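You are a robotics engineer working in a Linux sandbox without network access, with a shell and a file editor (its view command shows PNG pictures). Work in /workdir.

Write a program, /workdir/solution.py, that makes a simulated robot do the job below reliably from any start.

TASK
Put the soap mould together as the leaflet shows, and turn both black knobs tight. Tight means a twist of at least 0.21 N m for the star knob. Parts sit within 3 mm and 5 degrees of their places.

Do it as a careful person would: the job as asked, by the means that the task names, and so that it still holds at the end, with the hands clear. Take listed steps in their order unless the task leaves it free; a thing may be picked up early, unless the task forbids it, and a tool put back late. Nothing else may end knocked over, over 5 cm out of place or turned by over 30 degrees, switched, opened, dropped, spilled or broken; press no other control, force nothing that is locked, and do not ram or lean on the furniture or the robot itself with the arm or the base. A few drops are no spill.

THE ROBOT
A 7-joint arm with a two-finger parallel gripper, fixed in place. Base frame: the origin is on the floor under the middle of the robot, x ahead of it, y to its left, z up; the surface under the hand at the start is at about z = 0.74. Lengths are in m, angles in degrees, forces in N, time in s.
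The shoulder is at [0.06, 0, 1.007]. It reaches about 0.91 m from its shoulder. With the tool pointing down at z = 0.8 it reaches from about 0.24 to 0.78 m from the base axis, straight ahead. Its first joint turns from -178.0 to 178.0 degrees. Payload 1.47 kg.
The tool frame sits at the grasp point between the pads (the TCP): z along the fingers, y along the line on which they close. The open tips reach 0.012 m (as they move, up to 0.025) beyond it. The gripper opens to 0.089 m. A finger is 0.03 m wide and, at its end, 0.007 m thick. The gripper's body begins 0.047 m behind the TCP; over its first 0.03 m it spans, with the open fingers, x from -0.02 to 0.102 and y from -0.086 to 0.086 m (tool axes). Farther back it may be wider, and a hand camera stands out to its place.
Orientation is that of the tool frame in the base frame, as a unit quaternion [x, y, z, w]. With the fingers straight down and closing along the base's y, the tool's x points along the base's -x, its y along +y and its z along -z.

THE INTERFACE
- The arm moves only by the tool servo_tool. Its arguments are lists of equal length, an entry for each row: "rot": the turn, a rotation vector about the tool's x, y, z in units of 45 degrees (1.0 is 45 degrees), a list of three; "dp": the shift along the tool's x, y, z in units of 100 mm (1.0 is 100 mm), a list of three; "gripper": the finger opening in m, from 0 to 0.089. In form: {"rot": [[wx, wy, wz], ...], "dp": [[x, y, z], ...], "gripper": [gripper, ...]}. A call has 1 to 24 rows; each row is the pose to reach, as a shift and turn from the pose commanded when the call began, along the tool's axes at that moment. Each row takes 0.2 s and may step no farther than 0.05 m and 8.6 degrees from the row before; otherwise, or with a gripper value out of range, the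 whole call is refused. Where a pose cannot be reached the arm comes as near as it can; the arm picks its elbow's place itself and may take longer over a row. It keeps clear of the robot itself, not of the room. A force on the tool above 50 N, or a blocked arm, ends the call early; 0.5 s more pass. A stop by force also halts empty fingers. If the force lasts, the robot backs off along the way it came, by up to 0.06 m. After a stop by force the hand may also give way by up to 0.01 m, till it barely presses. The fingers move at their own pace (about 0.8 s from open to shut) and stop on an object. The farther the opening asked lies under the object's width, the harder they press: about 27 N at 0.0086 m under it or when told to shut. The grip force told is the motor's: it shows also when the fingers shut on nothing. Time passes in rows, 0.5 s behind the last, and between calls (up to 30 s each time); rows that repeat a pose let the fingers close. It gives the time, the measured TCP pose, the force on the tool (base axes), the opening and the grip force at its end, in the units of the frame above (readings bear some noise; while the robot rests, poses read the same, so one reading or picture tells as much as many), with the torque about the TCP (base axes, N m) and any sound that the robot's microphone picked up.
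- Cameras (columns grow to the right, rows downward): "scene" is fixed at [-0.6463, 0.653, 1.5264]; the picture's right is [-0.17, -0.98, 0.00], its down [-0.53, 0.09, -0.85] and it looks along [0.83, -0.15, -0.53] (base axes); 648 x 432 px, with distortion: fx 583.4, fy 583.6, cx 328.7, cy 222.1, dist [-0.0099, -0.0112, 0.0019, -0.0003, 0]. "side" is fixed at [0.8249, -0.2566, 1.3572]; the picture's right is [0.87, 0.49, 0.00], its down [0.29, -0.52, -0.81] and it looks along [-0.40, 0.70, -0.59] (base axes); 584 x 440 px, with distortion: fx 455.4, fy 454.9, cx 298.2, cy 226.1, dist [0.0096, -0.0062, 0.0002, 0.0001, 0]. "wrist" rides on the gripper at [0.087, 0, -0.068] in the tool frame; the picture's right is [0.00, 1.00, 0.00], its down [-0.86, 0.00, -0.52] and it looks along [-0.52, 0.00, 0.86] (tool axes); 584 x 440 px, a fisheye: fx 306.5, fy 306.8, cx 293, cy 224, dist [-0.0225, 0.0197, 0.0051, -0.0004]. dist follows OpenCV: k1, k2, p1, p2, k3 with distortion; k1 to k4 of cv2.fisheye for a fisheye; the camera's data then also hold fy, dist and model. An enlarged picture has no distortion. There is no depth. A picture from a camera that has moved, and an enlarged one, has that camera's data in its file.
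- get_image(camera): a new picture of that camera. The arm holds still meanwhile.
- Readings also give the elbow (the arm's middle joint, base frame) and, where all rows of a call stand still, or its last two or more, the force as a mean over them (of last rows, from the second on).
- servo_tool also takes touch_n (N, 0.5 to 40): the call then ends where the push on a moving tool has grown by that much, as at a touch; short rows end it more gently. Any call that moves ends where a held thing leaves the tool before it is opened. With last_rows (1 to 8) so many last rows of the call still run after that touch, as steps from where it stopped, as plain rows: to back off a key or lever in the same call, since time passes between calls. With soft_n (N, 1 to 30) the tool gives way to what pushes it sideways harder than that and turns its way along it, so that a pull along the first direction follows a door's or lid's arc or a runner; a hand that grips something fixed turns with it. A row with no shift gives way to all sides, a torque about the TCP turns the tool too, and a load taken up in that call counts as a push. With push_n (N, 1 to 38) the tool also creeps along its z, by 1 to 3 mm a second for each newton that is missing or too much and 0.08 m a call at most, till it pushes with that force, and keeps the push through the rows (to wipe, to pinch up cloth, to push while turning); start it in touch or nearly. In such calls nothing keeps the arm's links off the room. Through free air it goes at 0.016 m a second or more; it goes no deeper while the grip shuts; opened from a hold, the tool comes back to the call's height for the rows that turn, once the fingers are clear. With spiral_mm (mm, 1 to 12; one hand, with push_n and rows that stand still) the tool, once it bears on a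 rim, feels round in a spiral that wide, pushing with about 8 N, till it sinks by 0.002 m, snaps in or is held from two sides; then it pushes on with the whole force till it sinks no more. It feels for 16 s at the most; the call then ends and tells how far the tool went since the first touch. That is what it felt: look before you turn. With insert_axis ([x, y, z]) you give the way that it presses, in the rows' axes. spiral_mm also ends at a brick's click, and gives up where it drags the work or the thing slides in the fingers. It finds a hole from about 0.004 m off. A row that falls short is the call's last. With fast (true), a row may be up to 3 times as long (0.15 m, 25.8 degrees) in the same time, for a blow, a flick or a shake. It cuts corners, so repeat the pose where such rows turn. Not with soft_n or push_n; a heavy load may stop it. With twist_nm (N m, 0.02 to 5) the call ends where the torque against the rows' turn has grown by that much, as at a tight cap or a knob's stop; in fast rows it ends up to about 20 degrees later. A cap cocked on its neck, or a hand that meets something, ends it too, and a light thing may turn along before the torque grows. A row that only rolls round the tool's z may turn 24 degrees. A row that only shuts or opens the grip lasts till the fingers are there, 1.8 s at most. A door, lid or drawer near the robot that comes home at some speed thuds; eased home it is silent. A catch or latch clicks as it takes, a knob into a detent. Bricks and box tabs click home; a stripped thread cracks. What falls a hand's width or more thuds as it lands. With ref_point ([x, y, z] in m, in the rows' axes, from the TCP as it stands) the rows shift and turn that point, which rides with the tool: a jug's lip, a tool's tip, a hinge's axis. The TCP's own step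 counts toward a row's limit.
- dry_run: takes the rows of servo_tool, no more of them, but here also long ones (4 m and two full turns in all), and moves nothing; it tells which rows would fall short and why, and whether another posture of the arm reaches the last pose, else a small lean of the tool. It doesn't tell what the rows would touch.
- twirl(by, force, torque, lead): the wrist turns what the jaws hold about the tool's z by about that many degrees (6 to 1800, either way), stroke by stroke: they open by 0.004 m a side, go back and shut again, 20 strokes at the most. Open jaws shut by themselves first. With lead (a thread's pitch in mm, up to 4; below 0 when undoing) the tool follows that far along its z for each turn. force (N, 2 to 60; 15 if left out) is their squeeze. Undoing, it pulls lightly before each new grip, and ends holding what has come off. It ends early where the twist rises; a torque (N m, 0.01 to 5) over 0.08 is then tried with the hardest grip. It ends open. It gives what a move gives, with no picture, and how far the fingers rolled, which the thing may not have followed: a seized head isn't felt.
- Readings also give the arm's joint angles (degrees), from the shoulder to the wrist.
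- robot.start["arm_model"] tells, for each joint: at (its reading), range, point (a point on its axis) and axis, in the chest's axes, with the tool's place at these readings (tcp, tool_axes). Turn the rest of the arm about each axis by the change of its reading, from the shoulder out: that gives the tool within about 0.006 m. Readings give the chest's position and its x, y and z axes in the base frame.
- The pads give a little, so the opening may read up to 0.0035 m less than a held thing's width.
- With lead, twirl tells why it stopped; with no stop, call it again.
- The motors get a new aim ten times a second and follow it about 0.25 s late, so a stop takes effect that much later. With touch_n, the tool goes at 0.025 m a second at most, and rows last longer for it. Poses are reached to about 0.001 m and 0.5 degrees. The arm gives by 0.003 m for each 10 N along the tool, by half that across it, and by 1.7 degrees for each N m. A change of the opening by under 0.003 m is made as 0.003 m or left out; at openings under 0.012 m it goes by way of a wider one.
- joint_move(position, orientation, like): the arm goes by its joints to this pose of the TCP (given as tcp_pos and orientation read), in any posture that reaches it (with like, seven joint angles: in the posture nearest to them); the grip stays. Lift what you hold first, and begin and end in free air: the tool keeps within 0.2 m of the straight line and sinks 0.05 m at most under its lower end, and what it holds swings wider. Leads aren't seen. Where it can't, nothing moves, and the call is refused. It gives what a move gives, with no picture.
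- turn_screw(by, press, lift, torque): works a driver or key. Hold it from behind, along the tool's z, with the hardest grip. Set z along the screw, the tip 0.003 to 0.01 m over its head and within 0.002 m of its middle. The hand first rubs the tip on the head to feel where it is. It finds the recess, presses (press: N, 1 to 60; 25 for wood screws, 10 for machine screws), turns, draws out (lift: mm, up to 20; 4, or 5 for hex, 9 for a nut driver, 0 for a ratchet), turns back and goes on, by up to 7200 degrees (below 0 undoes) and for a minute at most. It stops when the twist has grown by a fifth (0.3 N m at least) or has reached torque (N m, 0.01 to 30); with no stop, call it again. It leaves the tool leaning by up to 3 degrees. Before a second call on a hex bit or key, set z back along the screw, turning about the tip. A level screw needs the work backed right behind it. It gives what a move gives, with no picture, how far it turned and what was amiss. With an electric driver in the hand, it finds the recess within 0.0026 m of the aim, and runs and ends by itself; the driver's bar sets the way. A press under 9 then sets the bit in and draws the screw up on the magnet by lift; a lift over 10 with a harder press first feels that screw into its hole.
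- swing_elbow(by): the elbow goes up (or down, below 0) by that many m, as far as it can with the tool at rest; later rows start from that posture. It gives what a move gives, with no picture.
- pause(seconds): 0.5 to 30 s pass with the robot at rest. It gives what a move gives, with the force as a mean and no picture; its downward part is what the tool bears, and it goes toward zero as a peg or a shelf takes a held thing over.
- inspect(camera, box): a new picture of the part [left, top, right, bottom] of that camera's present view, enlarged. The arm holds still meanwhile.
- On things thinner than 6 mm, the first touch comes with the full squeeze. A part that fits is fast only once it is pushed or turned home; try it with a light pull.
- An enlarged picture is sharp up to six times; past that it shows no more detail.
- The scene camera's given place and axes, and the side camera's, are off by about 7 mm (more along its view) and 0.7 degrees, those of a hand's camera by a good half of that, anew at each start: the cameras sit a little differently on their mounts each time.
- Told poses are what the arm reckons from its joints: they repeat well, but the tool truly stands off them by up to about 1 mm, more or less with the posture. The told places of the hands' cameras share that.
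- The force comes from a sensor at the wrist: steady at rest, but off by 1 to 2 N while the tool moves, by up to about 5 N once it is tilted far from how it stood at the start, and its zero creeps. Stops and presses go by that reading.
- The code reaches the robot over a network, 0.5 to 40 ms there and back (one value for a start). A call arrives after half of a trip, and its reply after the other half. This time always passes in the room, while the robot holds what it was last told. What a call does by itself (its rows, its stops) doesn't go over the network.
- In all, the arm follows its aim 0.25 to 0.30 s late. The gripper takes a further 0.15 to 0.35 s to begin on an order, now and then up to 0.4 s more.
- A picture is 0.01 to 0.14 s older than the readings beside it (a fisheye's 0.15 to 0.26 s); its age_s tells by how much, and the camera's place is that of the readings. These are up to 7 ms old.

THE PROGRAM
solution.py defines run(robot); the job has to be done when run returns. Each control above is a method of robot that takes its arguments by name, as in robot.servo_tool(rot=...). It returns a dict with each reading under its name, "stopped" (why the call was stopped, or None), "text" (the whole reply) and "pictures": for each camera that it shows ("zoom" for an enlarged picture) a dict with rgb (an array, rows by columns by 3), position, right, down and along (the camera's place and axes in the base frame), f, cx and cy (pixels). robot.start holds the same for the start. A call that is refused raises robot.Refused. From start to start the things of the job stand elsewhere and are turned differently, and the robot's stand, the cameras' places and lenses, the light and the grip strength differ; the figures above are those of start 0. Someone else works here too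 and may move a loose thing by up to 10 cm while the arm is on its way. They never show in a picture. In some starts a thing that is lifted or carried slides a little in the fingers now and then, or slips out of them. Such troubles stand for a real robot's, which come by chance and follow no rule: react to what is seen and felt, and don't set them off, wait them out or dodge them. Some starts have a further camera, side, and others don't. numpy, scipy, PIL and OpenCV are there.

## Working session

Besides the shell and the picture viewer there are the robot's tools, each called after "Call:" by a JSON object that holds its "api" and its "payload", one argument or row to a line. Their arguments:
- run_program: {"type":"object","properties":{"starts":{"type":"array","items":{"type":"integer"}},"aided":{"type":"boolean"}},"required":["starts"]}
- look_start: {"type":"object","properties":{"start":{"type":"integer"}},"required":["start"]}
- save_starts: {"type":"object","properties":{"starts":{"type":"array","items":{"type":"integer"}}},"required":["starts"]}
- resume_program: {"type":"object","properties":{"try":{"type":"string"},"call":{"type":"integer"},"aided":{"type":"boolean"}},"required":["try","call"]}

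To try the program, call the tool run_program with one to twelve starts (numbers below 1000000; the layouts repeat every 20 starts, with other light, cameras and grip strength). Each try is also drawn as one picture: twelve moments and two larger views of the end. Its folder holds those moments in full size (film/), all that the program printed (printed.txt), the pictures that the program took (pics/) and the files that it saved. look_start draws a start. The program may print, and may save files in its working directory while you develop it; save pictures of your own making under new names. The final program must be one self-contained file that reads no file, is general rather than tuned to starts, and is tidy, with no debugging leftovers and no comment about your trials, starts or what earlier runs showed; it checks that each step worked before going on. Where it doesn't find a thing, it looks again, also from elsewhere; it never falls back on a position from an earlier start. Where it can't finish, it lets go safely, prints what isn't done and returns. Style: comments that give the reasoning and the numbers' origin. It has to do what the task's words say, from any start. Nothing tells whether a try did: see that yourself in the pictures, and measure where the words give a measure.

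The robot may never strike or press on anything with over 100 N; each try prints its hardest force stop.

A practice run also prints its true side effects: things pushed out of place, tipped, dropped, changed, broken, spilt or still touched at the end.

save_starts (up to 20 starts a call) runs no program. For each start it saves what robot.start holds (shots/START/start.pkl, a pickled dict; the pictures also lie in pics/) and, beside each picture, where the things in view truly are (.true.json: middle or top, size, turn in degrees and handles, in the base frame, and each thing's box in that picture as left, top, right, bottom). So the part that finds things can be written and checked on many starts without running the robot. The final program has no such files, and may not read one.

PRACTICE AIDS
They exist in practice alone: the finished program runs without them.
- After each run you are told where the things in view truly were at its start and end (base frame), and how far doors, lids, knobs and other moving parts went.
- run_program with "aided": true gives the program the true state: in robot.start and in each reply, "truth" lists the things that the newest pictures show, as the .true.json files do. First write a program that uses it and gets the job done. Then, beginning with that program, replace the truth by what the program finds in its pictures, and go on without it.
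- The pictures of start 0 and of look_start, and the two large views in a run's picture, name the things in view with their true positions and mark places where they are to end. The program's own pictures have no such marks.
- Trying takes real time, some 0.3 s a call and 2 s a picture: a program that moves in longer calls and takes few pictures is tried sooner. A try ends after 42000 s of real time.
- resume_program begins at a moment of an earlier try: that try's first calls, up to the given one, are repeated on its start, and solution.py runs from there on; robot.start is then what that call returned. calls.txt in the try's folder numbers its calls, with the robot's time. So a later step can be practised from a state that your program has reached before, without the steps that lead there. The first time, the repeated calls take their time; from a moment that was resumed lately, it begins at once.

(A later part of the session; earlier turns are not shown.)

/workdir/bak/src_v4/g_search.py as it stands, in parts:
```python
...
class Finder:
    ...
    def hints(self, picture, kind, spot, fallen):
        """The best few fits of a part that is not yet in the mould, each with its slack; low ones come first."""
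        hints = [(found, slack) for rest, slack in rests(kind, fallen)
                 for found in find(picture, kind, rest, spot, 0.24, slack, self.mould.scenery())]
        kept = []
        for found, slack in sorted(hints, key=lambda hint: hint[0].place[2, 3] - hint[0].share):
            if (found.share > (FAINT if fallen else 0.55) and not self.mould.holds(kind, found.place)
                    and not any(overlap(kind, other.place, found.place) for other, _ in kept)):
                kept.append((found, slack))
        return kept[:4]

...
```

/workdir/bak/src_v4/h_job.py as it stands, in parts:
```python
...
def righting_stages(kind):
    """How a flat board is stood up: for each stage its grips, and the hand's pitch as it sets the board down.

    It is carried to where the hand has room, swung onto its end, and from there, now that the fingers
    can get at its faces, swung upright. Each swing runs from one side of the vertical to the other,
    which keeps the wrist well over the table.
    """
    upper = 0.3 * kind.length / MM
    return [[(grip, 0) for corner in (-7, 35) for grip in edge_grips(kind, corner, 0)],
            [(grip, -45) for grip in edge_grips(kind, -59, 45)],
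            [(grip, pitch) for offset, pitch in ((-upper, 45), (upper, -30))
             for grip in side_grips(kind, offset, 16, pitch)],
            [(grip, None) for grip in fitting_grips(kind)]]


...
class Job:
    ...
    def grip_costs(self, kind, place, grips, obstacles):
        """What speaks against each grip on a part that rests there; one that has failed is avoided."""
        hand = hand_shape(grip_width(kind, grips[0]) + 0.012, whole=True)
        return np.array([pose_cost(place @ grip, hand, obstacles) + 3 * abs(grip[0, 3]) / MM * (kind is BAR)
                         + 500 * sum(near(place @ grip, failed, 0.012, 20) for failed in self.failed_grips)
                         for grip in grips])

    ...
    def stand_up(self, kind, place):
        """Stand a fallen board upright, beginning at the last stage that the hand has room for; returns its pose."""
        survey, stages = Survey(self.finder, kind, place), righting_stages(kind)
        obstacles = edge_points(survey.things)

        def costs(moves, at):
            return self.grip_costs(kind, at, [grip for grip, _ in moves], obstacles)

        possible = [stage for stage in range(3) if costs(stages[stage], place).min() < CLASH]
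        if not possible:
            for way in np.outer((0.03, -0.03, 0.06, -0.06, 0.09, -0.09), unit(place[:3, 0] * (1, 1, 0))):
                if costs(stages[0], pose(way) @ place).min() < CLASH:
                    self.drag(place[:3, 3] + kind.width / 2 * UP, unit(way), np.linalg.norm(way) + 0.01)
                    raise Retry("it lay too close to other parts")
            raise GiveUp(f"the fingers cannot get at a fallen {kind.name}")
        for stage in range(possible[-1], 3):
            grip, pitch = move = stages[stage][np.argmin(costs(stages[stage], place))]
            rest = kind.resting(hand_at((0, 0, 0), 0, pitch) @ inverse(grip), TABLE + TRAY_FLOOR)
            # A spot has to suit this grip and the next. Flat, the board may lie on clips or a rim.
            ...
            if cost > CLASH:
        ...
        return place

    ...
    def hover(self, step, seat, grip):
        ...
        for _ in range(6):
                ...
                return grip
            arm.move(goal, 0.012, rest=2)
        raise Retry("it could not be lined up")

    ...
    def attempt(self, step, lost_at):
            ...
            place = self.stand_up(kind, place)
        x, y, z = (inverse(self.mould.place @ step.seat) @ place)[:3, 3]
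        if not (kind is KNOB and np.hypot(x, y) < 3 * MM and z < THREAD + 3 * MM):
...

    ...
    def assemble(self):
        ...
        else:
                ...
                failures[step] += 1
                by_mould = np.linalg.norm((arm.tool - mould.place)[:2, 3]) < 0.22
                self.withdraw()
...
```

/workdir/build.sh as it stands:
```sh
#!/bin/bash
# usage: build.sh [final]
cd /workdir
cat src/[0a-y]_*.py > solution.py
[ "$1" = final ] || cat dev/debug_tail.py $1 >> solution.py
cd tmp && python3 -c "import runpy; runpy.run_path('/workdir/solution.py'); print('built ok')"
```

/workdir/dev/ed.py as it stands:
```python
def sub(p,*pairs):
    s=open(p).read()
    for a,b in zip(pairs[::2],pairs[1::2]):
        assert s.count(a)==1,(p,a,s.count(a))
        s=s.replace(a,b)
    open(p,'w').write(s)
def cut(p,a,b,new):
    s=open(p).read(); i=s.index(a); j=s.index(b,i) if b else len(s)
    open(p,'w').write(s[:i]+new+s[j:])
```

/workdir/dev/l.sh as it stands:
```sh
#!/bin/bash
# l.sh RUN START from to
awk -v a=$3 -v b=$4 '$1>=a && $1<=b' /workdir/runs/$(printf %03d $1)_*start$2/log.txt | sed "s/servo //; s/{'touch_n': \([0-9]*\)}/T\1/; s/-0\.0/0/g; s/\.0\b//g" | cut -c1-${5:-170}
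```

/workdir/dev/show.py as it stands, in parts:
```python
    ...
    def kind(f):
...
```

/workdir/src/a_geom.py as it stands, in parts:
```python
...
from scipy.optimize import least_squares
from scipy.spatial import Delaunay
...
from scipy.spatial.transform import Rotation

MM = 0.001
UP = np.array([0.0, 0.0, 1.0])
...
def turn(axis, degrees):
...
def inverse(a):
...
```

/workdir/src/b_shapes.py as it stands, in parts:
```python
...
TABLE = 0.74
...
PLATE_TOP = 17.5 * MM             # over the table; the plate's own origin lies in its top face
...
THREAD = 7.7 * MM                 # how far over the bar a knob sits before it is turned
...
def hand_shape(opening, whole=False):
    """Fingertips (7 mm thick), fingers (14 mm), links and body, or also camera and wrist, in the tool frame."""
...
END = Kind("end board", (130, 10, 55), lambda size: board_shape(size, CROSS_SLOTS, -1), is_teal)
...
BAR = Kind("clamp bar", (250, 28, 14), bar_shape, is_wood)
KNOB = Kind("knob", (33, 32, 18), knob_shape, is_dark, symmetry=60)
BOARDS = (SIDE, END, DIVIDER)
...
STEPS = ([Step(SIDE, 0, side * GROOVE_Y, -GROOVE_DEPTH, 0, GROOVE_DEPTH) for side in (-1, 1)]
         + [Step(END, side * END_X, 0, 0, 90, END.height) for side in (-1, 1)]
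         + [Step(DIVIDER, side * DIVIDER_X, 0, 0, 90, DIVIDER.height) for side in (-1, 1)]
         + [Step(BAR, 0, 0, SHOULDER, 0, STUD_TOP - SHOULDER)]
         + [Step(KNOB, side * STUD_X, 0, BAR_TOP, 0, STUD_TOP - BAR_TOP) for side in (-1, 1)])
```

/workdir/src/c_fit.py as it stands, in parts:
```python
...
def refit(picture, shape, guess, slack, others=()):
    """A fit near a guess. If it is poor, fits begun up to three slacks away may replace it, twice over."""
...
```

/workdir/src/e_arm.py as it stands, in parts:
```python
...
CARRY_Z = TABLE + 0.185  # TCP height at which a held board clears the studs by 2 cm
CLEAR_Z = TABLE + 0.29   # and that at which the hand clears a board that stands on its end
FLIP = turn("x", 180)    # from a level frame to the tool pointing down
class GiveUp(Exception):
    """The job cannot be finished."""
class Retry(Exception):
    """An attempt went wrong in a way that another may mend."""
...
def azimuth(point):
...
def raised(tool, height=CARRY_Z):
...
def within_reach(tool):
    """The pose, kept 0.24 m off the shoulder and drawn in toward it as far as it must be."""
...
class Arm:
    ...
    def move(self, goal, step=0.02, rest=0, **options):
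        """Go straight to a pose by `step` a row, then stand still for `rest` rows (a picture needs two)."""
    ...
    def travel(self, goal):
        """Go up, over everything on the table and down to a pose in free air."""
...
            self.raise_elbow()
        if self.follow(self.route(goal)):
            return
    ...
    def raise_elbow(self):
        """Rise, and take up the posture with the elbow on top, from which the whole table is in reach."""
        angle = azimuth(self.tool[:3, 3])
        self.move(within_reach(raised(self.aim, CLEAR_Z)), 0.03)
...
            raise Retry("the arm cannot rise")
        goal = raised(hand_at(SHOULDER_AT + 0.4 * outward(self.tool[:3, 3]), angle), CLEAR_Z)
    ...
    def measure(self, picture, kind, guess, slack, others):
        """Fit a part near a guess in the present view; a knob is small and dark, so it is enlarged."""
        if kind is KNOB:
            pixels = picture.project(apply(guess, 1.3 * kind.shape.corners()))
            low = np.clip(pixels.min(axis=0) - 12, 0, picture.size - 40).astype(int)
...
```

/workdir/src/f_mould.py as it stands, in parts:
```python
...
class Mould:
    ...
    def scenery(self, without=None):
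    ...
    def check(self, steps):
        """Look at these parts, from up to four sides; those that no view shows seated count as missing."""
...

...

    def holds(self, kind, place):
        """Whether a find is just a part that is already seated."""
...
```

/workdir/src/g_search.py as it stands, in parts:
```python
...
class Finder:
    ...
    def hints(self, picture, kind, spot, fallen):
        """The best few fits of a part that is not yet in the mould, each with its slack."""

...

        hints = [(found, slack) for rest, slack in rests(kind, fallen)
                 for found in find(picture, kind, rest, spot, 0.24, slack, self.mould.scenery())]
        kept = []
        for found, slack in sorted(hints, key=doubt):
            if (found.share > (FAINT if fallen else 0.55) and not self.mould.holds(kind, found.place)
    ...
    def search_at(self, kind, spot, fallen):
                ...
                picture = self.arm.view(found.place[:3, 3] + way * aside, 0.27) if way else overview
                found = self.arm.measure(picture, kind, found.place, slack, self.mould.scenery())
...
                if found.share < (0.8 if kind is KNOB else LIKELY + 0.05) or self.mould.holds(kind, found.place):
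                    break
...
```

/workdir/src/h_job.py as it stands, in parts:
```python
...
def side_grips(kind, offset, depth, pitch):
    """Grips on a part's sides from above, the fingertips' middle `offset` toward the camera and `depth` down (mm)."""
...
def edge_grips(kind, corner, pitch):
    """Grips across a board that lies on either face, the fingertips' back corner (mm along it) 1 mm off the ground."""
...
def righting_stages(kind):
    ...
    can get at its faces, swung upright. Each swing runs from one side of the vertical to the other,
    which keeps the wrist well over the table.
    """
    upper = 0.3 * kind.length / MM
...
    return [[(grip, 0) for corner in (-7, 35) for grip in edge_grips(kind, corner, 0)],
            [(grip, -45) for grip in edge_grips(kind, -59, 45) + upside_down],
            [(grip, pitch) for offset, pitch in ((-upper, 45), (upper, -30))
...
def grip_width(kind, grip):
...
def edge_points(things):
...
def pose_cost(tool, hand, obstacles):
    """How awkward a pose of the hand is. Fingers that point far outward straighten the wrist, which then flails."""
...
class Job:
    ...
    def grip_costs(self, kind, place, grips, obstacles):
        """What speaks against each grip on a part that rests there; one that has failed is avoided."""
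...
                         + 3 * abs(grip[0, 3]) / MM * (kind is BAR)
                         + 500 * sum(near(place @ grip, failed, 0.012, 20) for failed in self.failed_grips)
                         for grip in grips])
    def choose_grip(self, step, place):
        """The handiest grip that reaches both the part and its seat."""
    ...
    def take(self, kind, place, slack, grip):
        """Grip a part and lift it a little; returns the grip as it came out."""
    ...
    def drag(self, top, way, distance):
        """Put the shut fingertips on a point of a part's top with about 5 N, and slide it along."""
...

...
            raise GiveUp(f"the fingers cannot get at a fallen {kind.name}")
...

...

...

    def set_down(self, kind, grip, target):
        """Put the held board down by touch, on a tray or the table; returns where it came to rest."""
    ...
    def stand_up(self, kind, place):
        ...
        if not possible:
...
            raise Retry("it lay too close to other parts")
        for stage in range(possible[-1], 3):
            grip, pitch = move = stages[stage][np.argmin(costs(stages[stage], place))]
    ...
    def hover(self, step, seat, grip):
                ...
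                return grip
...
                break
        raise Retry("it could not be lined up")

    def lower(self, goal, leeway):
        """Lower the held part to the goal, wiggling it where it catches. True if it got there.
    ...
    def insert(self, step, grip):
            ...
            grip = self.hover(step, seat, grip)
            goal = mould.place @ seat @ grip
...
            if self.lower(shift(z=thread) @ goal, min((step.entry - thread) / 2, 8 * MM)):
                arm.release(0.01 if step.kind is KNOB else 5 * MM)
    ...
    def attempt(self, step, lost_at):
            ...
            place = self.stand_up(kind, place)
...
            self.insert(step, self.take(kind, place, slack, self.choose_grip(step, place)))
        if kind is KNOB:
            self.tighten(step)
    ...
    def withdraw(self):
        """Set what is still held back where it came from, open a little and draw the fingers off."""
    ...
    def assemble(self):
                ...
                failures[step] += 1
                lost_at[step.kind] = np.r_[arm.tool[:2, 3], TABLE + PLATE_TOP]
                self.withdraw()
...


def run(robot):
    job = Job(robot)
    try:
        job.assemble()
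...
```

View /workdir/tmp/m.png

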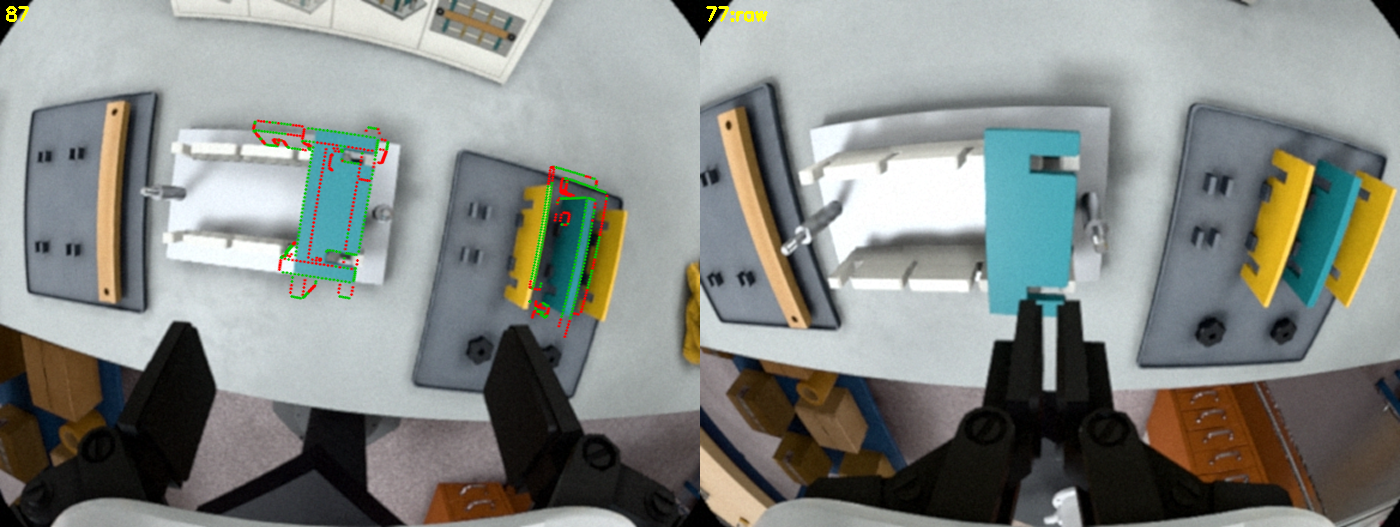

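```bash
cd /workdir && grep -n "reached == 2" src/h_job.py && python3 - <<'E'
import sys; sys.path.insert(0,'dev')
from ed import *
J='src/h_job.py'; A='src/e_arm.py'; G='src/g_search.py'
sub('src/a_geom.py',"from scipy.spatial import Delaunay\n","from scipy.spatial import Delaunay\nfrom scipy.spatial.distance import cdist\n")
sub(G,'''        """The best few fits of a part that is not yet in the mould, each with its slack; low ones come first."""
''','''        """The best few fits of a part that is not yet in the mould, each with its slack."""

        def doubt(hint):
            # Of like fits the lower is the likelier, and a lost part lies near where it was lost.
            x, y, z = hint[0].place[:3, 3] - spot
            return z + fallen * np.hypot(x, y) - hint[0].share

''',"key=lambda hint: hint[0].place[2, 3] - hint[0].share)","key=doubt)",
'''                found = self.arm.measure(picture, kind, found.place, slack, self.mould.scenery())
''','''                found = self.arm.measure(picture, kind, found.place, slack, self.mould.scenery())
                if fallen and kind in BOARDS:
                    # Only the slots tell which way up a board is.
                    flipped = refit(picture, kind.shape, found.place @ FLIP, slack, self.mould.scenery())
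                    found = flipped if flipped.share > found.share + 0.04 else found
''')
sub(A,'''        angle = azimuth(self.tool[:3, 3])
        self.move(within_reach(raised(self.aim, CLEAR_Z)), 0.03)
        if self.tool[2, 3] < CLEAR_Z - 0.04:
''','''        angle = azimuth(self.tool[:3, 3])
        self.move(within_reach(raised(self.aim, CLEAR_Z)), 0.03)
        # A move by the joints may sink by 0.05 m.
        if self.tool[2, 3] < (CLEAR_Z - 0.04 if self.held_width else CARRY_Z):
''','''        """Go up, over everything on the table and down to a pose in free air."""
''','''        """Go up, over everything on the table and down to a pose in free air."""
        # Work close to the shoulder winds the first and third joint up against each other.
        if abs(self.reply["joint angles"][2]) > 60 and not self.held_width:
            self.raise_elbow()
''')
sub(J,'''    which keeps the wrist well over the table.
    """
    upper = 0.3 * kind.length / MM
''','''    which keeps the wrist well over the table.
    """
    upper = 0.3 * kind.length / MM
    upside_down = [FLIP @ grip for grip in side_grips(kind, -upper, 16, 45)]
''',"[(grip, -45) for grip in edge_grips(kind, -59, 45)]","[(grip, -45) for grip in edge_grips(kind, -59, 45) + upside_down]",
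'''        hand = hand_shape(grip_width(kind, grips[0]) + 0.012, whole=True)
        return np.array([pose_cost(place @ grip, hand, obstacles) + 3 * abs(grip[0, 3]) / MM * (kind is BAR)
''','''        hands = {width: hand_shape(width + 0.012, whole=True) for width in kind.size[1:]}
        return np.array([pose_cost(place @ grip, hands[grip_width(kind, grip)], obstacles)
                         + 3 * abs(grip[0, 3]) / MM * (kind is BAR)
''')
cut(J,"            for way in np.outer((0.03","        for stage in range(possible[-1], 3):",'''            self.drag_apart(kind, place, obstacles)
            raise Retry("it lay too close to other parts")
''')
sub(J,'''    def set_down(self''','''    def drag_apart(self, kind, place, obstacles):
        """Slide a board that lies flat on the ground 30 mm the way that leaves the least within a finger's width."""
        if place[2, 3] > TABLE + PLATE_TOP + kind.width:
            raise GiveUp(f"the fingers cannot get at a fallen {kind.name}")
        outline = edge_points([(kind.shape, place)])

        def crowding(way):
            return np.exp(-cdist((outline + 0.03 * way)[:, :2], obstacles[:, :2]) / 0.015).sum()

        way = min((turn("z", angle)[:3, 0] for angle in range(0, 360, 30)), key=crowding)
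        self.drag(place[:3, 3] + kind.width / 2 * UP, way, 0.03)

    def set_down(self''',
'''            arm.move(goal, 0.012, rest=2)
        raise Retry("it could not be lined up")''','''            if not arm.move(goal, 0.012, rest=2, touch_n=7):
                break
        raise Retry("it could not be lined up")''',
'''            goal = mould.place @ seat @ grip
            if self.lower(''','''            goal = mould.place @ seat @ grip
            if step.kind is END and abs(grip[0, 3] - self.taken_by[0, 3]) > 3.5 * MM:
                raise Retry("it has slid too far for the finger to pass between post and side board")
            if self.lower(''')
cut(J,"        x, y, z = (inverse(self.mould.place @ step.seat) @ place)[:3, 3]","        if kind is KNOB:\n            self.tighten",'''        if not self.mould.has_taken(step, place):
            self.insert(step, self.take(kind, place, slack, self.choose_grip(step, place)))
''')
cut(J,"                by_mould = np","\n\ndef run(",'''                lost_at[step.kind] = np.r_[arm.tool[:2, 3], TABLE + PLATE_TOP]
                self.withdraw()
                # Trouble near the mould may have knocked one of the last parts out of its seat.
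                if np.linalg.norm(lost_at[step.kind] - mould.place[:3, 3]) < 0.22:
                    mould.check([other for other in STEPS if other in mould.parts][-2:])
''')
sub('src/f_mould.py','''    def holds(self''','''    def has_taken(self, step, place):
        """Whether a find is in the step's seat already; a knob has only to be on its stud."""
        x, y, z = (inverse(self.place @ step.seat) @ place)[:3, 3]
        return np.hypot(x, y) < 3 * MM and z < 3 * MM + THREAD * (step.kind is KNOB)

    def holds(self''')
E
grep -n "has_taken" -B8 -A14 src/h_job.py
```

```text
287:            if reached == 2:
303-                return
304-        raise Retry("it did not come tight")
305-
306-    def attempt(self, step, lost_at):
307-        arm, kind = self.arm, step.kind
308-        place, slack = self.finder.search(kind, lost_at)
309-        if kind in BOARDS and tilt(place) > 50:
310-            place = self.stand_up(kind, place)
311:        if not self.mould.has_taken(step, place):
312-            self.insert(step, self.take(kind, place, slack, self.choose_grip(step, place)))
313-        if kind is KNOB:
314-            self.tighten(step)
315-        arm.move(shift(z=0.045) @ arm.aim, 8 * MM)
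316-        arm.asked = 0.06
317-        arm.move(shift(z=0.04) @ arm.aim, rest=2)
318-        self.mould.check([other for other in self.mould.parts if other.kind is kind and other is not step] + [step])
319-        if not self.is_done(step):
320-            raise Retry("it does not sit in its place")
321-
322-    def withdraw(self):
323-        """Set what is still held back where it came from, open a little and draw the fingers off."""
324-        arm = self.arm
325-        if arm.held_width:
```

```bash
cd /workdir && python3 - <<'E'
import sys; sys.path.insert(0,'dev')
from ed import *
J='src/h_job.py'
cut('src/f_mould.py',"    def has_taken","    def holds(self","")
sub(J,'''        if not self.mould.has_taken(step, place):
''','''        # A knob may be on its stud already, from an attempt that did not get it tight.
        x, y, z = (inverse(self.mould.place @ step.seat) @ place)[:3, 3]
        if not (kind is KNOB and np.hypot(x, y) < 3 * MM and z < THREAD + 3 * MM):
''','''            if not arm.move(goal, 0.012, rest=2, touch_n=7):
                break
''','''            if not arm.move(goal, 0.012, rest=2, touch_n=7) and arm.reply["stopped"]:
                raise Retry("something lies in its way")
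''')
E
./build.sh dev/drop_tail.py
```

```text
built ok
```

Call:
{"api": "run_program", "payload": {
  "starts": [2,6,7,8,14,16,17,18,19,10],
  "aided": true
}}

```text
start 2: the program ran to its end; ended at 312 s after 177 calls; force stops 0; side effects: none; picture: runs/021_start2/film.png
truly, at the start (base frame, m): soap mould plate middle [0.352, 0.515, 0.789], turned -44.0 degrees; mould side board middle [0.078, 0.752, 0.775], turned 48.0 degrees; mould end board middle [0.505, 0.356, 0.772], turned 43.0 degrees; mould divider middle [0.543, 0.315, 0.772], turned 43.0 degrees; mould side board middle [0.13, 0.705, 0.775], turned 48.0 degrees; mould end board middle [0.581, 0.274, 0.772], turned 43.0 degrees; mould divider middle [0.619, 0.233, 0.772], turned 43.0 degrees; wooden clamp bar middle [0.186, 0.655, 0.759], turned 48.0 degrees; star knob middle [0.434, 0.241, 0.754], turned -47.0 degrees; star knob middle [0.502, 0.168, 0.754], turned -47.0 degrees; second soap mould tray middle [0.526, 0.259, 0.749], turned -47.0 degrees; soap mould leaflet middle [0.594, 0.697, 0.873], turned -52.0 degrees
truly, at the end (base frame, m): soap mould plate middle [0.352, 0.515, 0.789], turned -44.0 degrees; mould side board middle [0.384, 0.547, 0.782], turned 136.0 degrees; mould end board middle [0.412, 0.457, 0.786], turned 46.0 degrees; mould divider middle [0.543, 0.315, 0.772], turned 43.0 degrees; mould side board middle [0.321, 0.482, 0.782], turned 136.0 degrees; mould end board middle [0.294, 0.572, 0.786], turned 46.0 degrees; mould divider middle [0.619, 0.233, 0.772], turned 43.0 degrees; wooden clamp bar middle [0.186, 0.655, 0.759], turned 48.0 degrees; star knob middle [0.434, 0.241, 0.754], turned -47.0 degrees; star knob middle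 [0.502, 0.168, 0.754], turned -47.0 degrees; first soap mould tray middle [0.134, 0.702, 0.749], turned -42.0 degrees; soap mould leaflet middle [0.594, 0.697, 0.873], turned -52.0 degrees; second soap mould tray middle [0.526, 0.259, 0.749], turned -47.0 degrees

start 6: the program ran to its end; ended at 331 s after 187 calls; force stops 0; side effects: none; picture: runs/021_start6/film.png
truly, at the start (base frame, m): soap mould plate middle [0.504, 0.382, 0.789], turned 16.0 degrees; mould side board middle [0.239, 0.673, 0.775], turned 32.0 degrees; mould end board middle [0.703, 0.221, 0.772], turned 49.0 degrees; mould divider middle [0.745, 0.184, 0.772], turned 49.0 degrees; mould side board middle [0.276, 0.614, 0.775], turned 32.0 degrees; mould end board middle [0.787, 0.147, 0.772], turned 49.0 degrees; mould divider middle [0.83, 0.111, 0.772], turned 49.0 degrees; wooden clamp bar middle [0.315, 0.55, 0.759], turned 32.0 degrees; star knob middle [0.644, 0.1, 0.754], turned -41.0 degrees; star knob middle [0.719, 0.034, 0.754], turned -41.0 degrees; second soap mould tray middle [0.734, 0.127, 0.749], turned -41.0 degrees
truly, at the end (base frame, m): soap mould plate middle [0.504, 0.382, 0.789], turned 16.0 degrees; mould side board middle [0.517, 0.34, 0.782], turned 16.0 degrees; mould end board middle [0.424, 0.36, 0.785], turned 106.0 degrees; mould divider middle [0.745, 0.184, 0.772], turned 49.0 degrees; mould side board middle [0.492, 0.426, 0.782], turned 16.0 degrees; mould end board middle [0.585, 0.407, 0.786], turned 106.0 degrees; mould divider middle [0.83, 0.11, 0.772], turned 49.0 degrees; wooden clamp bar middle [0.315, 0.55, 0.759], turned 32.0 degrees; star knob middle [0.644, 0.1, 0.754], turned -41.0 degrees; star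 knob middle [0.72, 0.034, 0.754], turned -41.0 degrees; soap mould leaflet middle [0.77, 0.521, 0.873], turned -47.0 degrees; second soap mould tray middle [0.734, 0.127, 0.749], turned -41.0 degrees; first soap mould tray middle [0.278, 0.61, 0.749], turned -58.0 degrees

start 7: the program ran to its end; ended at 496 s after 280 calls; force stops 0; side effects: none; picture: runs/021_start7/film.png
truly, at the start (base frame, m): soap mould plate middle [0.32, 0.399, 0.789], turned -95.0 degrees; mould side board middle [0.073, 0.729, 0.775], turned 36.0 degrees; mould end board middle [0.495, 0.249, 0.772], turned 45.0 degrees; mould divider middle [0.534, 0.21, 0.772], turned 45.0 degrees; mould side board middle [0.114, 0.673, 0.775], turned 36.0 degrees; mould end board middle [0.574, 0.17, 0.772], turned 45.0 degrees; mould divider middle [0.614, 0.131, 0.772], turned 45.0 degrees; wooden clamp bar middle [0.115, 0.569, 0.759], turned 28.0 degrees; star knob middle [0.428, 0.133, 0.754], turned -45.0 degrees; star knob middle [0.499, 0.062, 0.754], turned -45.0 degrees; second soap mould tray middle [0.52, 0.154, 0.749], turned -45.0 degrees
truly, at the end (base frame, m): soap mould plate middle [0.32, 0.399, 0.789], turned -95.0 degrees; mould side board middle [0.275, 0.404, 0.782], turned 85.0 degrees; mould end board middle [0.313, 0.316, 0.785], turned -5.0 degrees; mould divider middle [0.322, 0.427, 0.785], turned 175.0 degrees; mould side board middle [0.365, 0.395, 0.782], turned 85.0 degrees; mould end board middle [0.328, 0.482, 0.785], turned -5.0 degrees; mould divider middle [0.318, 0.372, 0.786], turned -5.0 degrees; wooden clamp bar middle [0.115, 0.569, 0.759], turned 28.0 degrees; star knob middle [0.428, 0.133, 0.754], turned -45.0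 degrees; star knob middle [0.499, 0.062, 0.754], turned -45.0 degrees; soap mould leaflet middle [0.62, 0.523, 0.873], turned -37.0 degrees; second soap mould tray middle [0.519, 0.154, 0.749], turned -45.0 degrees; first soap mould tray middle [0.117, 0.669, 0.749], turned -54.0 degrees
truly, parts that move: gift box lid turns from 0 (shut) to 115 (open) degrees: 110 at the start, 110 to 110 on the way, 110 at the end

start 8: the program ran to its end; ended at 391 s after 214 calls; force stops 0; side effects: none; picture: runs/021_start8/film.png
truly, at the start (base frame, m): soap mould plate middle [0.506, 0.037, 0.789], turned -7.0 degrees; mould side board middle [0.515, 0.375, 0.775], turned 2.0 degrees; mould end board middle [0.493, -0.243, 0.772], turned 19.0 degrees; mould divider middle [0.511, -0.296, 0.772], turned 19.0 degrees; mould side board middle [0.518, 0.305, 0.775], turned 2.0 degrees; mould end board middle [0.529, -0.349, 0.772], turned 19.0 degrees; mould divider middle [0.548, -0.402, 0.772], turned 19.0 degrees; wooden clamp bar middle [0.485, 0.183, 0.759], turned -169.0 degrees; star knob middle [0.381, -0.319, 0.754], turned -71.0 degrees; star knob middle [0.414, -0.413, 0.754], turned -71.0 degrees; second soap mould tray middle [0.473, -0.34, 0.749], turned -71.0 degrees; yellow t-shirt middle [0.46, -0.686, 0.775], its own corners (two of the hem, then the upper outer ends) [[0.455, -0.767, 0.742], [0.437, -0.691, 0.741], [0.558, -0.67, 0.741], [0.387, -0.747, 0.743]], the middle of its top edge [0.513, -0.594, 0.742], 17% lying open
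truly, at the end (base frame, m): soap mould plate middle [0.506, 0.037, 0.789], turned -7.0 degrees; mould side board middle [0.501, -0.007, 0.782], turned -7.0 degrees; mould end board middle [0.588, 0.028, 0.785], turned 84.0 degrees; mould divider middle [0.511, -0.296, 0.772], turned 19.0 degrees; mould side board middle [0.511, 0.082, 0.782], turned -7.0 degrees; mould end board middle [0.424, 0.047, 0.785], turned 84.0 degrees; mould divider middle [0.548, -0.402, 0.772], turned 19.0 degrees; wooden clamp bar middle [0.485, 0.183, 0.759], turned -169.0 degrees; star knob middle [0.381, -0.319, 0.754], turned -71.0 degrees; star knob middle [0.414, -0.413, 0.754], turned -71.0 degrees; first soap mould tray middle [0.518, 0.3, 0.749], turned -88.0 degrees; soap mould leaflet middle [0.813, 0.025, 0.873], turned -91.0 degrees; second soap mould tray middle [0.473, -0.34, 0.749], turned -71.0 degrees

start 14: the program ran to its end; ended at 208 s after 112 calls; force stops 0; side effects: none; picture: runs/021_start14/film.png
truly, at the start (base frame, m): soap mould plate middle [0.372, 0.318, 0.789], turned 58.0 degrees; mould side board middle [0.146, 0.62, 0.775], turned 41.0 degrees; mould end board middle [0.641, 0.204, 0.772], turned 42.0 degrees; mould divider middle [0.678, 0.162, 0.772], turned 42.0 degrees; mould side board middle [0.193, 0.568, 0.775], turned 41.0 degrees; mould end board middle [0.716, 0.12, 0.772], turned 42.0 degrees; mould divider middle [0.753, 0.078, 0.772], turned 42.0 degrees; wooden clamp bar middle [0.196, 0.449, 0.759], turned -156.0 degrees; star knob middle [0.567, 0.092, 0.754], turned -48.0 degrees; star knob middle [0.634, 0.017, 0.754], turned -48.0 degrees; first soap mould tray middle [0.196, 0.564,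 0.749], turned -49.0 degrees
truly, at the end (base frame, m): soap mould plate middle [0.372, 0.318, 0.789], turned 58.0 degrees; mould side board middle [0.41, 0.295, 0.782], turned 58.0 degrees; mould end board middle [0.641, 0.204, 0.772], turned 42.0 degrees; mould divider middle [0.678, 0.162, 0.772], turned 42.0 degrees; mould side board middle [0.334, 0.343, 0.782], turned 58.0 degrees; mould end board middle [0.716, 0.12, 0.772], turned 42.0 degrees; mould divider middle [0.753, 0.078, 0.772], turned 42.0 degrees; wooden clamp bar middle [0.196, 0.449, 0.759], turned -156.0 degrees; star knob middle [0.567, 0.092, 0.754], turned -48.0 degrees; star knob middle [0.634, 0.017, 0.754], turned -48.0 degrees; first soap mould tray middle [0.196, 0.564, 0.749], turned -49.0 degrees; soap mould leaflet middle [0.664, 0.568, 0.873], turned -27.0 degrees; second soap mould tray middle [0.66, 0.107, 0.749], turned -48.0 degrees

start 16: the program ran to its end; ended at 252 s after 136 calls; force stops 0; side effects: none; picture: runs/021_start16/film.png
truly, at the start (base frame, m): soap mould plate middle [0.491, 0.103, 0.789], turned 98.0 degrees; mould side board middle [0.495, 0.503, 0.775], turned -2.0 degrees; mould end board middle [0.497, -0.098, 0.772], turned 10.0 degrees; mould divider middle [0.507, -0.154, 0.772], turned 10.0 degrees; mould side board middle [0.493, 0.433, 0.775], turned -2.0 degrees; mould end board middle [0.516, -0.209, 0.772], turned 10.0 degrees; mould divider middle [0.526, -0.264, 0.772], turned 10.0 degrees; wooden clamp bar middle [0.527, 0.315, 0.759], turned 2.0 degrees; star knob middle [0.375, -0.155, 0.754], turned -80.0 degrees; star knob middle [0.392, -0.254, 0.754], turned -80.0 degrees; second soap mould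 tray middle [0.462, -0.191, 0.749], turned -80.0 degrees; yellow t-shirt middle [0.46, -0.586, 0.775], its own corners (two of the hem, then the upper outer ends) [[0.455, -0.667, 0.742], [0.437, -0.591, 0.741], [0.558, -0.57, 0.741], [0.387, -0.647, 0.743]], the middle of its top edge [0.512, -0.494, 0.742], 17% lying open
truly, at the end (base frame, m): soap mould plate middle [0.491, 0.103, 0.789], turned 98.0 degrees; mould side board middle [0.447, 0.097, 0.782], turned 98.0 degrees; mould end board middle [0.497, -0.098, 0.772], turned 10.0 degrees; mould divider middle [0.507, -0.154, 0.772], turned 10.0 degrees; mould side board middle [0.535, 0.11, 0.782], turned 98.0 degrees; mould end board middle [0.516, -0.209, 0.772], turned 10.0 degrees; mould divider middle [0.526, -0.264, 0.772], turned 10.0 degrees; wooden clamp bar middle [0.527, 0.311, 0.759], turned -5.0 degrees; star knob middle [0.375, -0.155, 0.754], turned -80.0 degrees; star knob middle [0.392, -0.254, 0.754], turned -80.0 degrees; second soap mould tray middle [0.462, -0.191, 0.749], turned -80.0 degrees; first soap mould tray middle [0.493, 0.428, 0.749], turned -92.0 degrees; soap mould leaflet middle [0.828, 0.097, 0.873], turned -97.0 degrees
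truly, parts that move: gift box lid turns from 0 (shut) to 115 (open) degrees: 110 at the start, 110 to 110 on the way, 110 at the end

start 17: the program ran to its end; ended at 663 s after 338 calls; force stops 0; side effects: none; picture: runs/021_start17/film.png
truly, at the start (base frame, m): soap mould plate middle [0.387, -0.056, 0.789], turned -89.0 degrees; mould side board middle [0.409, 0.336, 0.775], turned 4.0 degrees; mould end board middle [0.486, -0.312, 0.772], turned -4.0 degrees; mould divider middle [0.482, -0.368, 0.772], turned -4.0 degrees; mould side board middle [0.413, 0.266, 0.775], turned 4.0 degrees; mould end board middle [0.479, -0.424, 0.772], turned -4.0 degrees; mould divider middle [0.475, -0.479, 0.772], turned -4.0 degrees; wooden clamp bar middle [0.421, 0.173, 0.759], turned 30.0 degrees; star knob middle [0.354, -0.338, 0.754], turned -94.0 degrees; star knob middle [0.348, -0.438, 0.754], turned -94.0 degrees; first soap mould tray middle [0.413, 0.261, 0.749], turned -86.0 degrees
truly, at the end (base frame, m): soap mould plate middle [0.387, -0.073, 0.789], turned -90.0 degrees; mould side board middle [0.432, -0.073, 0.782], turned -89.0 degrees; mould end board middle [0.387, 0.009, 0.785], turned 0.0 degrees; mould divider middle [0.55, -0.227, 0.742], turned -1.0 degrees; mould side board middle [0.343, -0.074, 0.782], turned -90.0 degrees; mould end board middle [0.388, -0.157, 0.785], turned 1.0 degrees; mould divider middle [0.388, -0.102, 0.786], turned 0.0 degrees; wooden clamp bar middle [0.421, 0.173, 0.759], turned 30.0 degrees; star knob middle [0.354, -0.338, 0.754], turned -94.0 degrees; star knob middle [0.348, -0.438, 0.754], turned -94.0 degrees; first soap mould tray middle [0.413, 0.261, 0.749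], turned -86.0 degrees

start 18: the program ran to its end; ended at 443 s after 242 calls; force stops 0; side effects: none; picture: runs/021_start18/film.png
truly, at the start (base frame, m): soap mould plate middle [0.421, 0.462, 0.789], turned -101.0 degrees; mould side board middle [0.111, 0.753, 0.775], turned 55.0 degrees; mould end board middle [0.615, 0.354, 0.772], turned 36.0 degrees; mould divider middle [0.648, 0.309, 0.772], turned 36.0 degrees; mould side board middle [0.168, 0.713, 0.775], turned 55.0 degrees; mould end board middle [0.681, 0.264, 0.772], turned 36.0 degrees; mould divider middle [0.715, 0.219, 0.772], turned 36.0 degrees; wooden clamp bar middle [0.285, 0.691, 0.759], turned 42.0 degrees; star knob middle [0.531, 0.249, 0.754], turned -54.0 degrees; star knob middle [0.59, 0.169, 0.754], turned -54.0 degrees
truly, at the end (base frame, m): soap mould plate middle [0.421, 0.462, 0.789], turned -101.0 degrees; mould side board middle [0.465, 0.452, 0.782], turned 78.0 degrees; mould end board middle [0.405, 0.38, 0.785], turned -12.0 degrees; mould divider middle [0.648, 0.309, 0.772], turned 36.0 degrees; mould side board middle [0.377, 0.471, 0.782], turned 78.0 degrees; mould end board middle [0.438, 0.542, 0.785], turned -12.0 degrees; mould divider middle [0.715, 0.219, 0.772], turned 36.0 degrees; wooden clamp bar middle [0.285, 0.691, 0.759], turned 42.0 degrees; star knob middle [0.531, 0.249, 0.754], turned -54.0 degrees; star knob middle [0.59, 0.169, 0.754], turned -54.0 degrees; soap mould leaflet middle [0.694, 0.664, 0.873], turned -46.0 degrees; second soap mould tray middle [0.625, 0.256, 0.749], turned -54.0 degrees; first soap mould tray middle [0.172, 0.711, 0.749], turned -35.0 degrees
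truly, parts that move: gift box lid turns from 0 (shut) to 115 (open) degrees: 110 at the start, 110 to 110 on the way, 110 at the end

start 19: the program ran to its end; ended at 321 s after 180 calls; force stops 0; side effects: none; picture: runs/021_start19/film.png
truly, at the start (base frame, m): soap mould plate middle [0.49, 0.052, 0.789], turned 3.0 degrees; mould side board middle [0.453, 0.383, 0.775], turned 12.0 degrees; mould end board middle [0.537, -0.158, 0.772], turned 6.0 degrees; mould divider middle [0.543, -0.214, 0.772], turned 6.0 degrees; mould side board middle [0.467, 0.314, 0.775], turned 12.0 degrees; mould end board middle [0.549, -0.27, 0.772], turned 6.0 degrees; mould divider middle [0.554, -0.325, 0.772], turned 6.0 degrees; wooden clamp bar middle [0.467, 0.237, 0.757], turned -4.0 degrees; star knob middle [0.411, -0.207, 0.754], turned -84.0 degrees; star knob middle [0.422, -0.306, 0.754], turned -84.0 degrees; first soap mould tray middle [0.468, 0.309, 0.749], turned -78.0 degrees
truly, at the end (base frame, m): soap mould plate middle [0.49, 0.052, 0.789], turned 3.0 degrees; mould side board middle [0.493, 0.007, 0.782], turned 3.0 degrees; mould end board middle [0.407, 0.047, 0.786], turned 93.0 degrees; mould divider middle [0.543, -0.213, 0.772], turned 6.0 degrees; mould side board middle [0.487, 0.097, 0.782], turned 3.0 degrees; mould end board middle [0.572, 0.057, 0.786], turned -87.0 degrees; mould divider middle [0.555, -0.325, 0.772], turned 6.0 degrees; wooden clamp bar middle [0.467, 0.237, 0.757], turned -4.0 degrees; star knob middle [0.412, -0.206, 0.754], turned -84.0 degrees; star knob middle [0.422, -0.306, 0.754], turned -84.0 degrees; soap mould leaflet middle [0.794, 0.119, 0.873], turned -86.0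 degrees; first soap mould tray middle [0.468, 0.309, 0.749], turned -78.0 degrees; second soap mould tray middle [0.496, -0.248, 0.749], turned -84.0 degrees

start 10: the program ran to its end; ended at 610 s after 310 calls; force stops 0; side effects: none; picture: runs/021_start10/film.png
truly, at the start (base frame, m): soap mould plate middle [0.531, 0.077, 0.789], turned -5.0 degrees; mould side board middle [0.438, 0.405, 0.775], turned 3.0 degrees; mould end board middle [0.487, -0.147, 0.772], turned 19.0 degrees; mould divider middle [0.505, -0.2, 0.772], turned 19.0 degrees; mould side board middle [0.442, 0.335, 0.775], turned 3.0 degrees; mould end board middle [0.523, -0.253, 0.772], turned 19.0 degrees; mould divider middle [0.541, -0.306, 0.772], turned 19.0 degrees; wooden clamp bar middle [0.515, 0.233, 0.758], turned -16.0 degrees; star knob middle [0.375, -0.222, 0.754], turned -71.0 degrees; star knob middle [0.407, -0.317, 0.754], turned -71.0 degrees; first soap mould tray middle [0.442, 0.33, 0.749], turned -87.0 degrees; soap mould leaflet middle [0.782, 0.167, 0.873], turned -88.0 degrees
truly, at the end (base frame, m): soap mould plate middle [0.531, 0.077, 0.789], turned -5.0 degrees; mould side board middle [0.528, 0.033, 0.782], turned -5.0 degrees; mould end board middle [0.615, 0.071, 0.785], turned 85.0 degrees; mould divider middle [0.559, 0.075, 0.785], turned 85.0 degrees; mould side board middle [0.535, 0.122, 0.782], turned -5.0 degrees; mould end board middle [0.45, 0.085, 0.785], turned 85.0 degrees; mould divider middle [0.481, -0.124, 0.759], turned 108.0 degrees; wooden clamp bar middle [0.515, 0.233, 0.758], turned -16.0 degrees; star knob middle [0.375, -0.221, 0.754], turned -71.0 degrees; star knob middle [0.407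, -0.316, 0.754], turned -71.0 degrees; gift box middle [0.34, 0.79, 0.885], turned 0.0 degrees; gift box lid middle [0.34, 0.867, 0.977], turned to 110.0 degrees (shut 0.0, open 115.0); small parcel middle [0.55, 0.85, 0.9], turned 0.0 degrees; label roll middle [0.19, 0.95, 0.892], turned 180.0 degrees; first soap mould tray middle [0.442, 0.33, 0.749], turned -87.0 degrees
truly, parts that move: gift box lid turns from 0 (shut) to 115 (open) degrees: 110 at the start, 110 to 110 on the way, 110 at the end
```

```bash
cd /workdir && mkdir -p bak/src_v4b && cp src/*.py bak/src_v4b/ && python3 dev/sum.py 21 60 | grep -v "SLIDE\|set_down \[\|NOTE drop\|heard: thud$" | cut -c1-170; dev/l.sh 21 17 120 338 130 | grep "TRUE.*\(plate\|divider\)"; dev/l.sh 21 10 120 338 130 | grep "TRUE.*\(plate\|divider\)"
```

```text
021_start2 DONE puts 1111 low: chec:moul=0.67@77 chec:side=0.63@77 sear:end =0.61@155
   73 PRINT Trouble with the end board: it slipped out of the fingers.
021_start6 DONE puts 1111 low: chec:side=0.66@60 sear:end =0.55@105
   95 PRINT Trouble with the end board: it slipped out of the fingers.
   150 M set_down<_sd servo 6  t266 [540.5 233.2 898.5] F [0.1 -0.3 0.0] Tz-0.03 w67.3 g0 j20/29 !! out of reach, approached as far as the arm can: row 6 (row 6: the arm 
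021_start7 DONE puts 311111 low: sear:divi=0.4@200 stan:divi=0.49@161
   120 PRINT Trouble with the divider: it slipped out of the fingers.
   161 PRINT Trouble with the divider: it is no longer where it was.
021_start8 DONE puts 3111 low: sear:end =0.53@108
   98 PRINT Trouble with the end board: it slipped out of the fingers.
   136 PRINT Trouble with the end board: the hand met something beside it.
021_start10 NOT DONE puts 31111 low: chec:end =0.0@163 sear:divi=0.24@235 stan:divi=0.53@161
   120 PRINT Trouble with the divider: it slipped out of the fingers.
   161 PRINT Trouble with the divider: it is no longer where it was.
   310 PRINT Stopped, as no divider is in sight. Not done: divider.
021_start14 DONE puts 13 low: sear:side=0.7@60
   52 PRINT Trouble with the side board: it slipped out of the fingers.
   80 PRINT Trouble with the side board: it lay too close to other parts.
021_start16 DONE puts 11 low: sear:side=0.53@38
   30 PRINT Trouble with the side board: it slipped out of the fingers.
   69 M set_down<_sd servo 5  t137 [489.1 322.1 936.3] F [0.0 0.1 -0.1] Tz-0.03 w72.8 g0 j16/-29 !! out of reach, approached as far as the arm can: row 5 (row 5: the arm 
021_start17 NOT DONE puts 13113 low: sear:divi=0.45@314 stan:divi=0.6@254
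   127 PRINT Trouble with the divider: it slipped out of the fingers.
   151 M take<stand_up servo 17  t272 [580.5 -95.9 806.2] F [0.3 -0.1 -2.5] Tz0.05 w78.8 g0 j36/150 !! the wrist leant on something, up to 14 N | stopped in row 17: the a
   151 PRINT Trouble with the divider: the arm was held up on its way.
   203 PRINT Trouble with the divider: it is no longer where it was.
   257 PRINT Trouble with the divider: the fingers did not shut on it.
   306 PRINT Trouble with the divider: the fingers did not shut on it.
   338 PRINT Stopped, as the fingers cannot get at a fallen divider. Not done: divider.
021_start18 DONE puts 1111 low: chec:moul=0.71@204 chec:side=0.31@130 sear:end =0.4@220
   73 PRINT Trouble with the end board: it slipped out of the fingers.
   126 PRINT Trouble with the end board: the hand met something beside it.
   167 M set_down<_sd servo 6  t306 [270.3 487.2 898.1] F [0.1 0.2 -0.2] Tz-0.03 w67.3 g0 j5/-21 !! out of reach, approached as far as the arm can: row 6 (row 6: the arm 
021_start19 DONE puts 3111 low: sear:end =0.59@112
   102 PRINT Trouble with the end board: it slipped out of the fingers.
131   TRUE mould divider [490 -164 755] 41 83
190   TRUE mould divider [490 -165 780] 41 83
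194   TRUE mould divider [435 -229 845] -32 90
203   TRUE mould divider [400 -266 754] -113 87
232   TRUE mould divider [388 -84 785] 1 0
261   TRUE soap mould plate [387 -73 789] -90 0
261   TRUE mould divider [388 -102 786] 0 2
289   TRUE mould divider [400 -268 779] -113 87
292   TRUE mould divider [471 -225 844] -3 90
301   TRUE mould divider [550 -227 742] -1 90
124   TRUE mould divider [500 -152 761] 18 90
151   TRUE mould divider [500 -151 786] 17 90
154   TRUE mould divider [452 -90 845] -79 90
161   TRUE mould divider [482 -127 759] 108 90
180   TRUE mould divider [481 -124 759] 108 90
191   TRUE mould divider [559 75 785] 85 0
```

```bash
cd /workdir && dev/l.sh 21 10 152 161 170; echo; dev/l.sh 21 17 192 203 170 | grep -v TRUE; echo;  dev/l.sh 21 7 152 161 170 | grep -v TRUE; grep -h "^151 M" runs/021_start17/log.txt | cut -c90-400; grep -h "^150 M" runs/021_start6/log.txt | cut -c90-400; python3 dev/show.py runs/021_start10 2 600 154:raw 161:raw
```

```text
152 M set_down<_sd 24  t268 [458.1 -127.4 1030.2] F [-0.2 -0.6 0.2] Tz04 w54.8 g23 j-14/16 
153 M set_down<_sd 12  t271 [464.4 -111.6 909] F [-0.2 -0.4 -0.6] Tz06 w54.8 g24 j-16/21 
154   TRUE mould divider [452 -90 845] -79 90
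154   fit held<set_down divider 0.87 n187 d [-0.5 -0.7 -0.6 -0.1 -0.7 0.1] @ [451.7 -89.5 844.6] -58.6
155 M set_down<_sd 2  t272 [465 -112 896.9] F [-0.5 -0.3 -0.4] Tz06 w54.8 g23 j-16/21 
156 M set_down<_sd 23 T3 t276 [464.9 -112.1 869.2] F [-0.4 -0.5 0.5] Tz06 w54.8 g24 j-16/20 !! stopped in row 21: TOUCH
157 M set_down<_sd 1  t277 [464.9 -112.1 869.2] F [-0.3 -0.4 0.4] Tz04 w54.8 g24 j-16/20 
158 M set_down<_sd 3  t279 [465.2 -112.1 869.1] F [-0.4 -0.2 0.2] Tz05 w66.7 g0 j-16/19 
159 M set_down<_sd 5  t280 [482.2 -143 904.5] F [-0.4 -0.1 0] Tz04 w66.7 g0 j-16/20 
160 M take<stand_up 23  t288 [514.5 -54.8 903.8] F [0.5 -1.4 1.4] Tz-0.15 w28.7 g0 j3/-23 
161   TRUE mould divider [482 -127 759] 108 90
161   fit take<stand_up divider 0.53 n134 d [-0.7 16.9 4.1 5.4 0.9 1.3] @ [464.6 -102.8 804.2] -93.5
161 PRINT Trouble with the divider: it is no longer where it was.

192 M set_down<_sd 24  t366 [447.7 -208.7 1000.2] F [-0.4 0 -0.7] Tz0.05 w54.8 g28 j86/-83 
193 M set_down<_sd 5  t368 [447 -208.5 909.9] F [-0.2 0.1 -1.2] Tz0.02 w54.8 g28 j97/-78 
194   fit held<set_down divider 0.82 n188 d [-0.8 0.5 -0.4 0 -0.3 -0.2] @ [435 -229.4 844.6] 164.7
195 M set_down<_sd 2  t369 [447.6 -208.6 896.6] F [-0.3 0.1 -0.6] Tz0.03 w54.8 g27 j99/-78 
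196 M set_down<_sd 23 T3 t374 [447.5 -208.2 870.4] F [-0.2 0.3 0] Tz0.03 w54.8 g28 j103/-77 !! stopped in row 20: TOUCH
197 M set_down<_sd 1  t374 [447.5 -208.2 870.4] F [-0.2 0.1 -0.2] Tz0.03 w54.8 g28 j103/-77 
198 M set_down<_sd 3  t376 [447.4 -208.2 870.4] F [-0.2 0.1 -0.4] Tz0.03 w66.8 g0 j103/-77 
199 M set_down<_sd 5  t378 [465.4 -177.4 905.7] F [-0.3 0.1 -0.6] Tz0.04 w66.8 g0 j101/-76 
200 M take<stand_up 5  t382 [464.5 -177 1030.1] F [-0.2 0.1 -0.5] Tz0.03 w28.8 g0 j87/-82 
201 M take<stand_up joint 0 {'position': [0.4264525371623253, -0.16035129561861944, 1.03], 'like': [-23.633826045612278, -20, 0, 120, 0, 80, 0], 'orientation': [0.9788069
202 M take<stand_up 14  t388 [497.9 -265.2 904.8] F [0.5 0.4 -0.5] Tz0.07 w28.8 g0 j-9/-4 
203   fit take<stand_up divider 0.62 n130 d [1.2 -19.8 -19.2 -5.7 -1 -2.3] @ [428.1 -202.6 807] 26.7
203 PRINT Trouble with the divider: it is no longer where it was.

152 M set_down<_sd 24  t258 [455.7 225.7 969.5] F [0.9 0.8 -0.4] Tz09 w54.8 g28 j-33/-48 
153 M set_down<_sd 4  t259 [455.1 226.5 909] F [1.1 1 -1.2] Tz-0.11 w54.8 g28 j-31/-45 
154   fit held<set_down divider 0.90 n186 d [0.1 -0.1 -0.4 0 -0.2 -0.4] @ [454.5 202.9 844.7] -158.9
155 M set_down<_sd 2  t260 [455.9 225.5 896.5] F [0.9 0.8 -0.5] Tz-0.12 w54.8 g28 j-33/-45 
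156 M set_down<_sd 23 T3 t264 [455.5 226.2 873.5] F [0.6 0.7 0] Tz09 w54.8 g28 j-32/-44 !! stopped in row 18: TOUCH
157 M set_down<_sd 1  t265 [455.5 226.3 873.5] F [0.7 0.7 -0.1] Tz-0.1 w54.8 g28 j-32/-44 
158 M set_down<_sd 3  t267 [455.5 226.3 873.5] F [0.8 0.7 -0.3] Tz08 w66.8 g0 j-32/-44 
159 M set_down<_sd 6  t269 [455 261.5 909.1] F [0.9 1 -0.4] Tz-0.11 w66.8 g0 j-30/-45 
160 M take<stand_up 23  t277 [526 202.4 908.4] F [0.4 -0.2 -1.3] Tz0.02 w28.8 g0 j-40/6 
161   fit take<stand_up divider 0.49 n153 d [-10.6 0.8 0.1 -0.8 1.2 1] @ [454.8 202.7 820.1] 145.3
161 PRINT Trouble with the divider: it is no longer where it was.
j36/150 !! the wrist leant on something, up to 14 N | stopped in row 17: the arm was blocked; the commanded pose is now the measured one
0/29 !! out of reach, approached as far as the arm can: row 6 (row 6: the arm is stretched; short by 0.009 m and 0.0 degrees)
```

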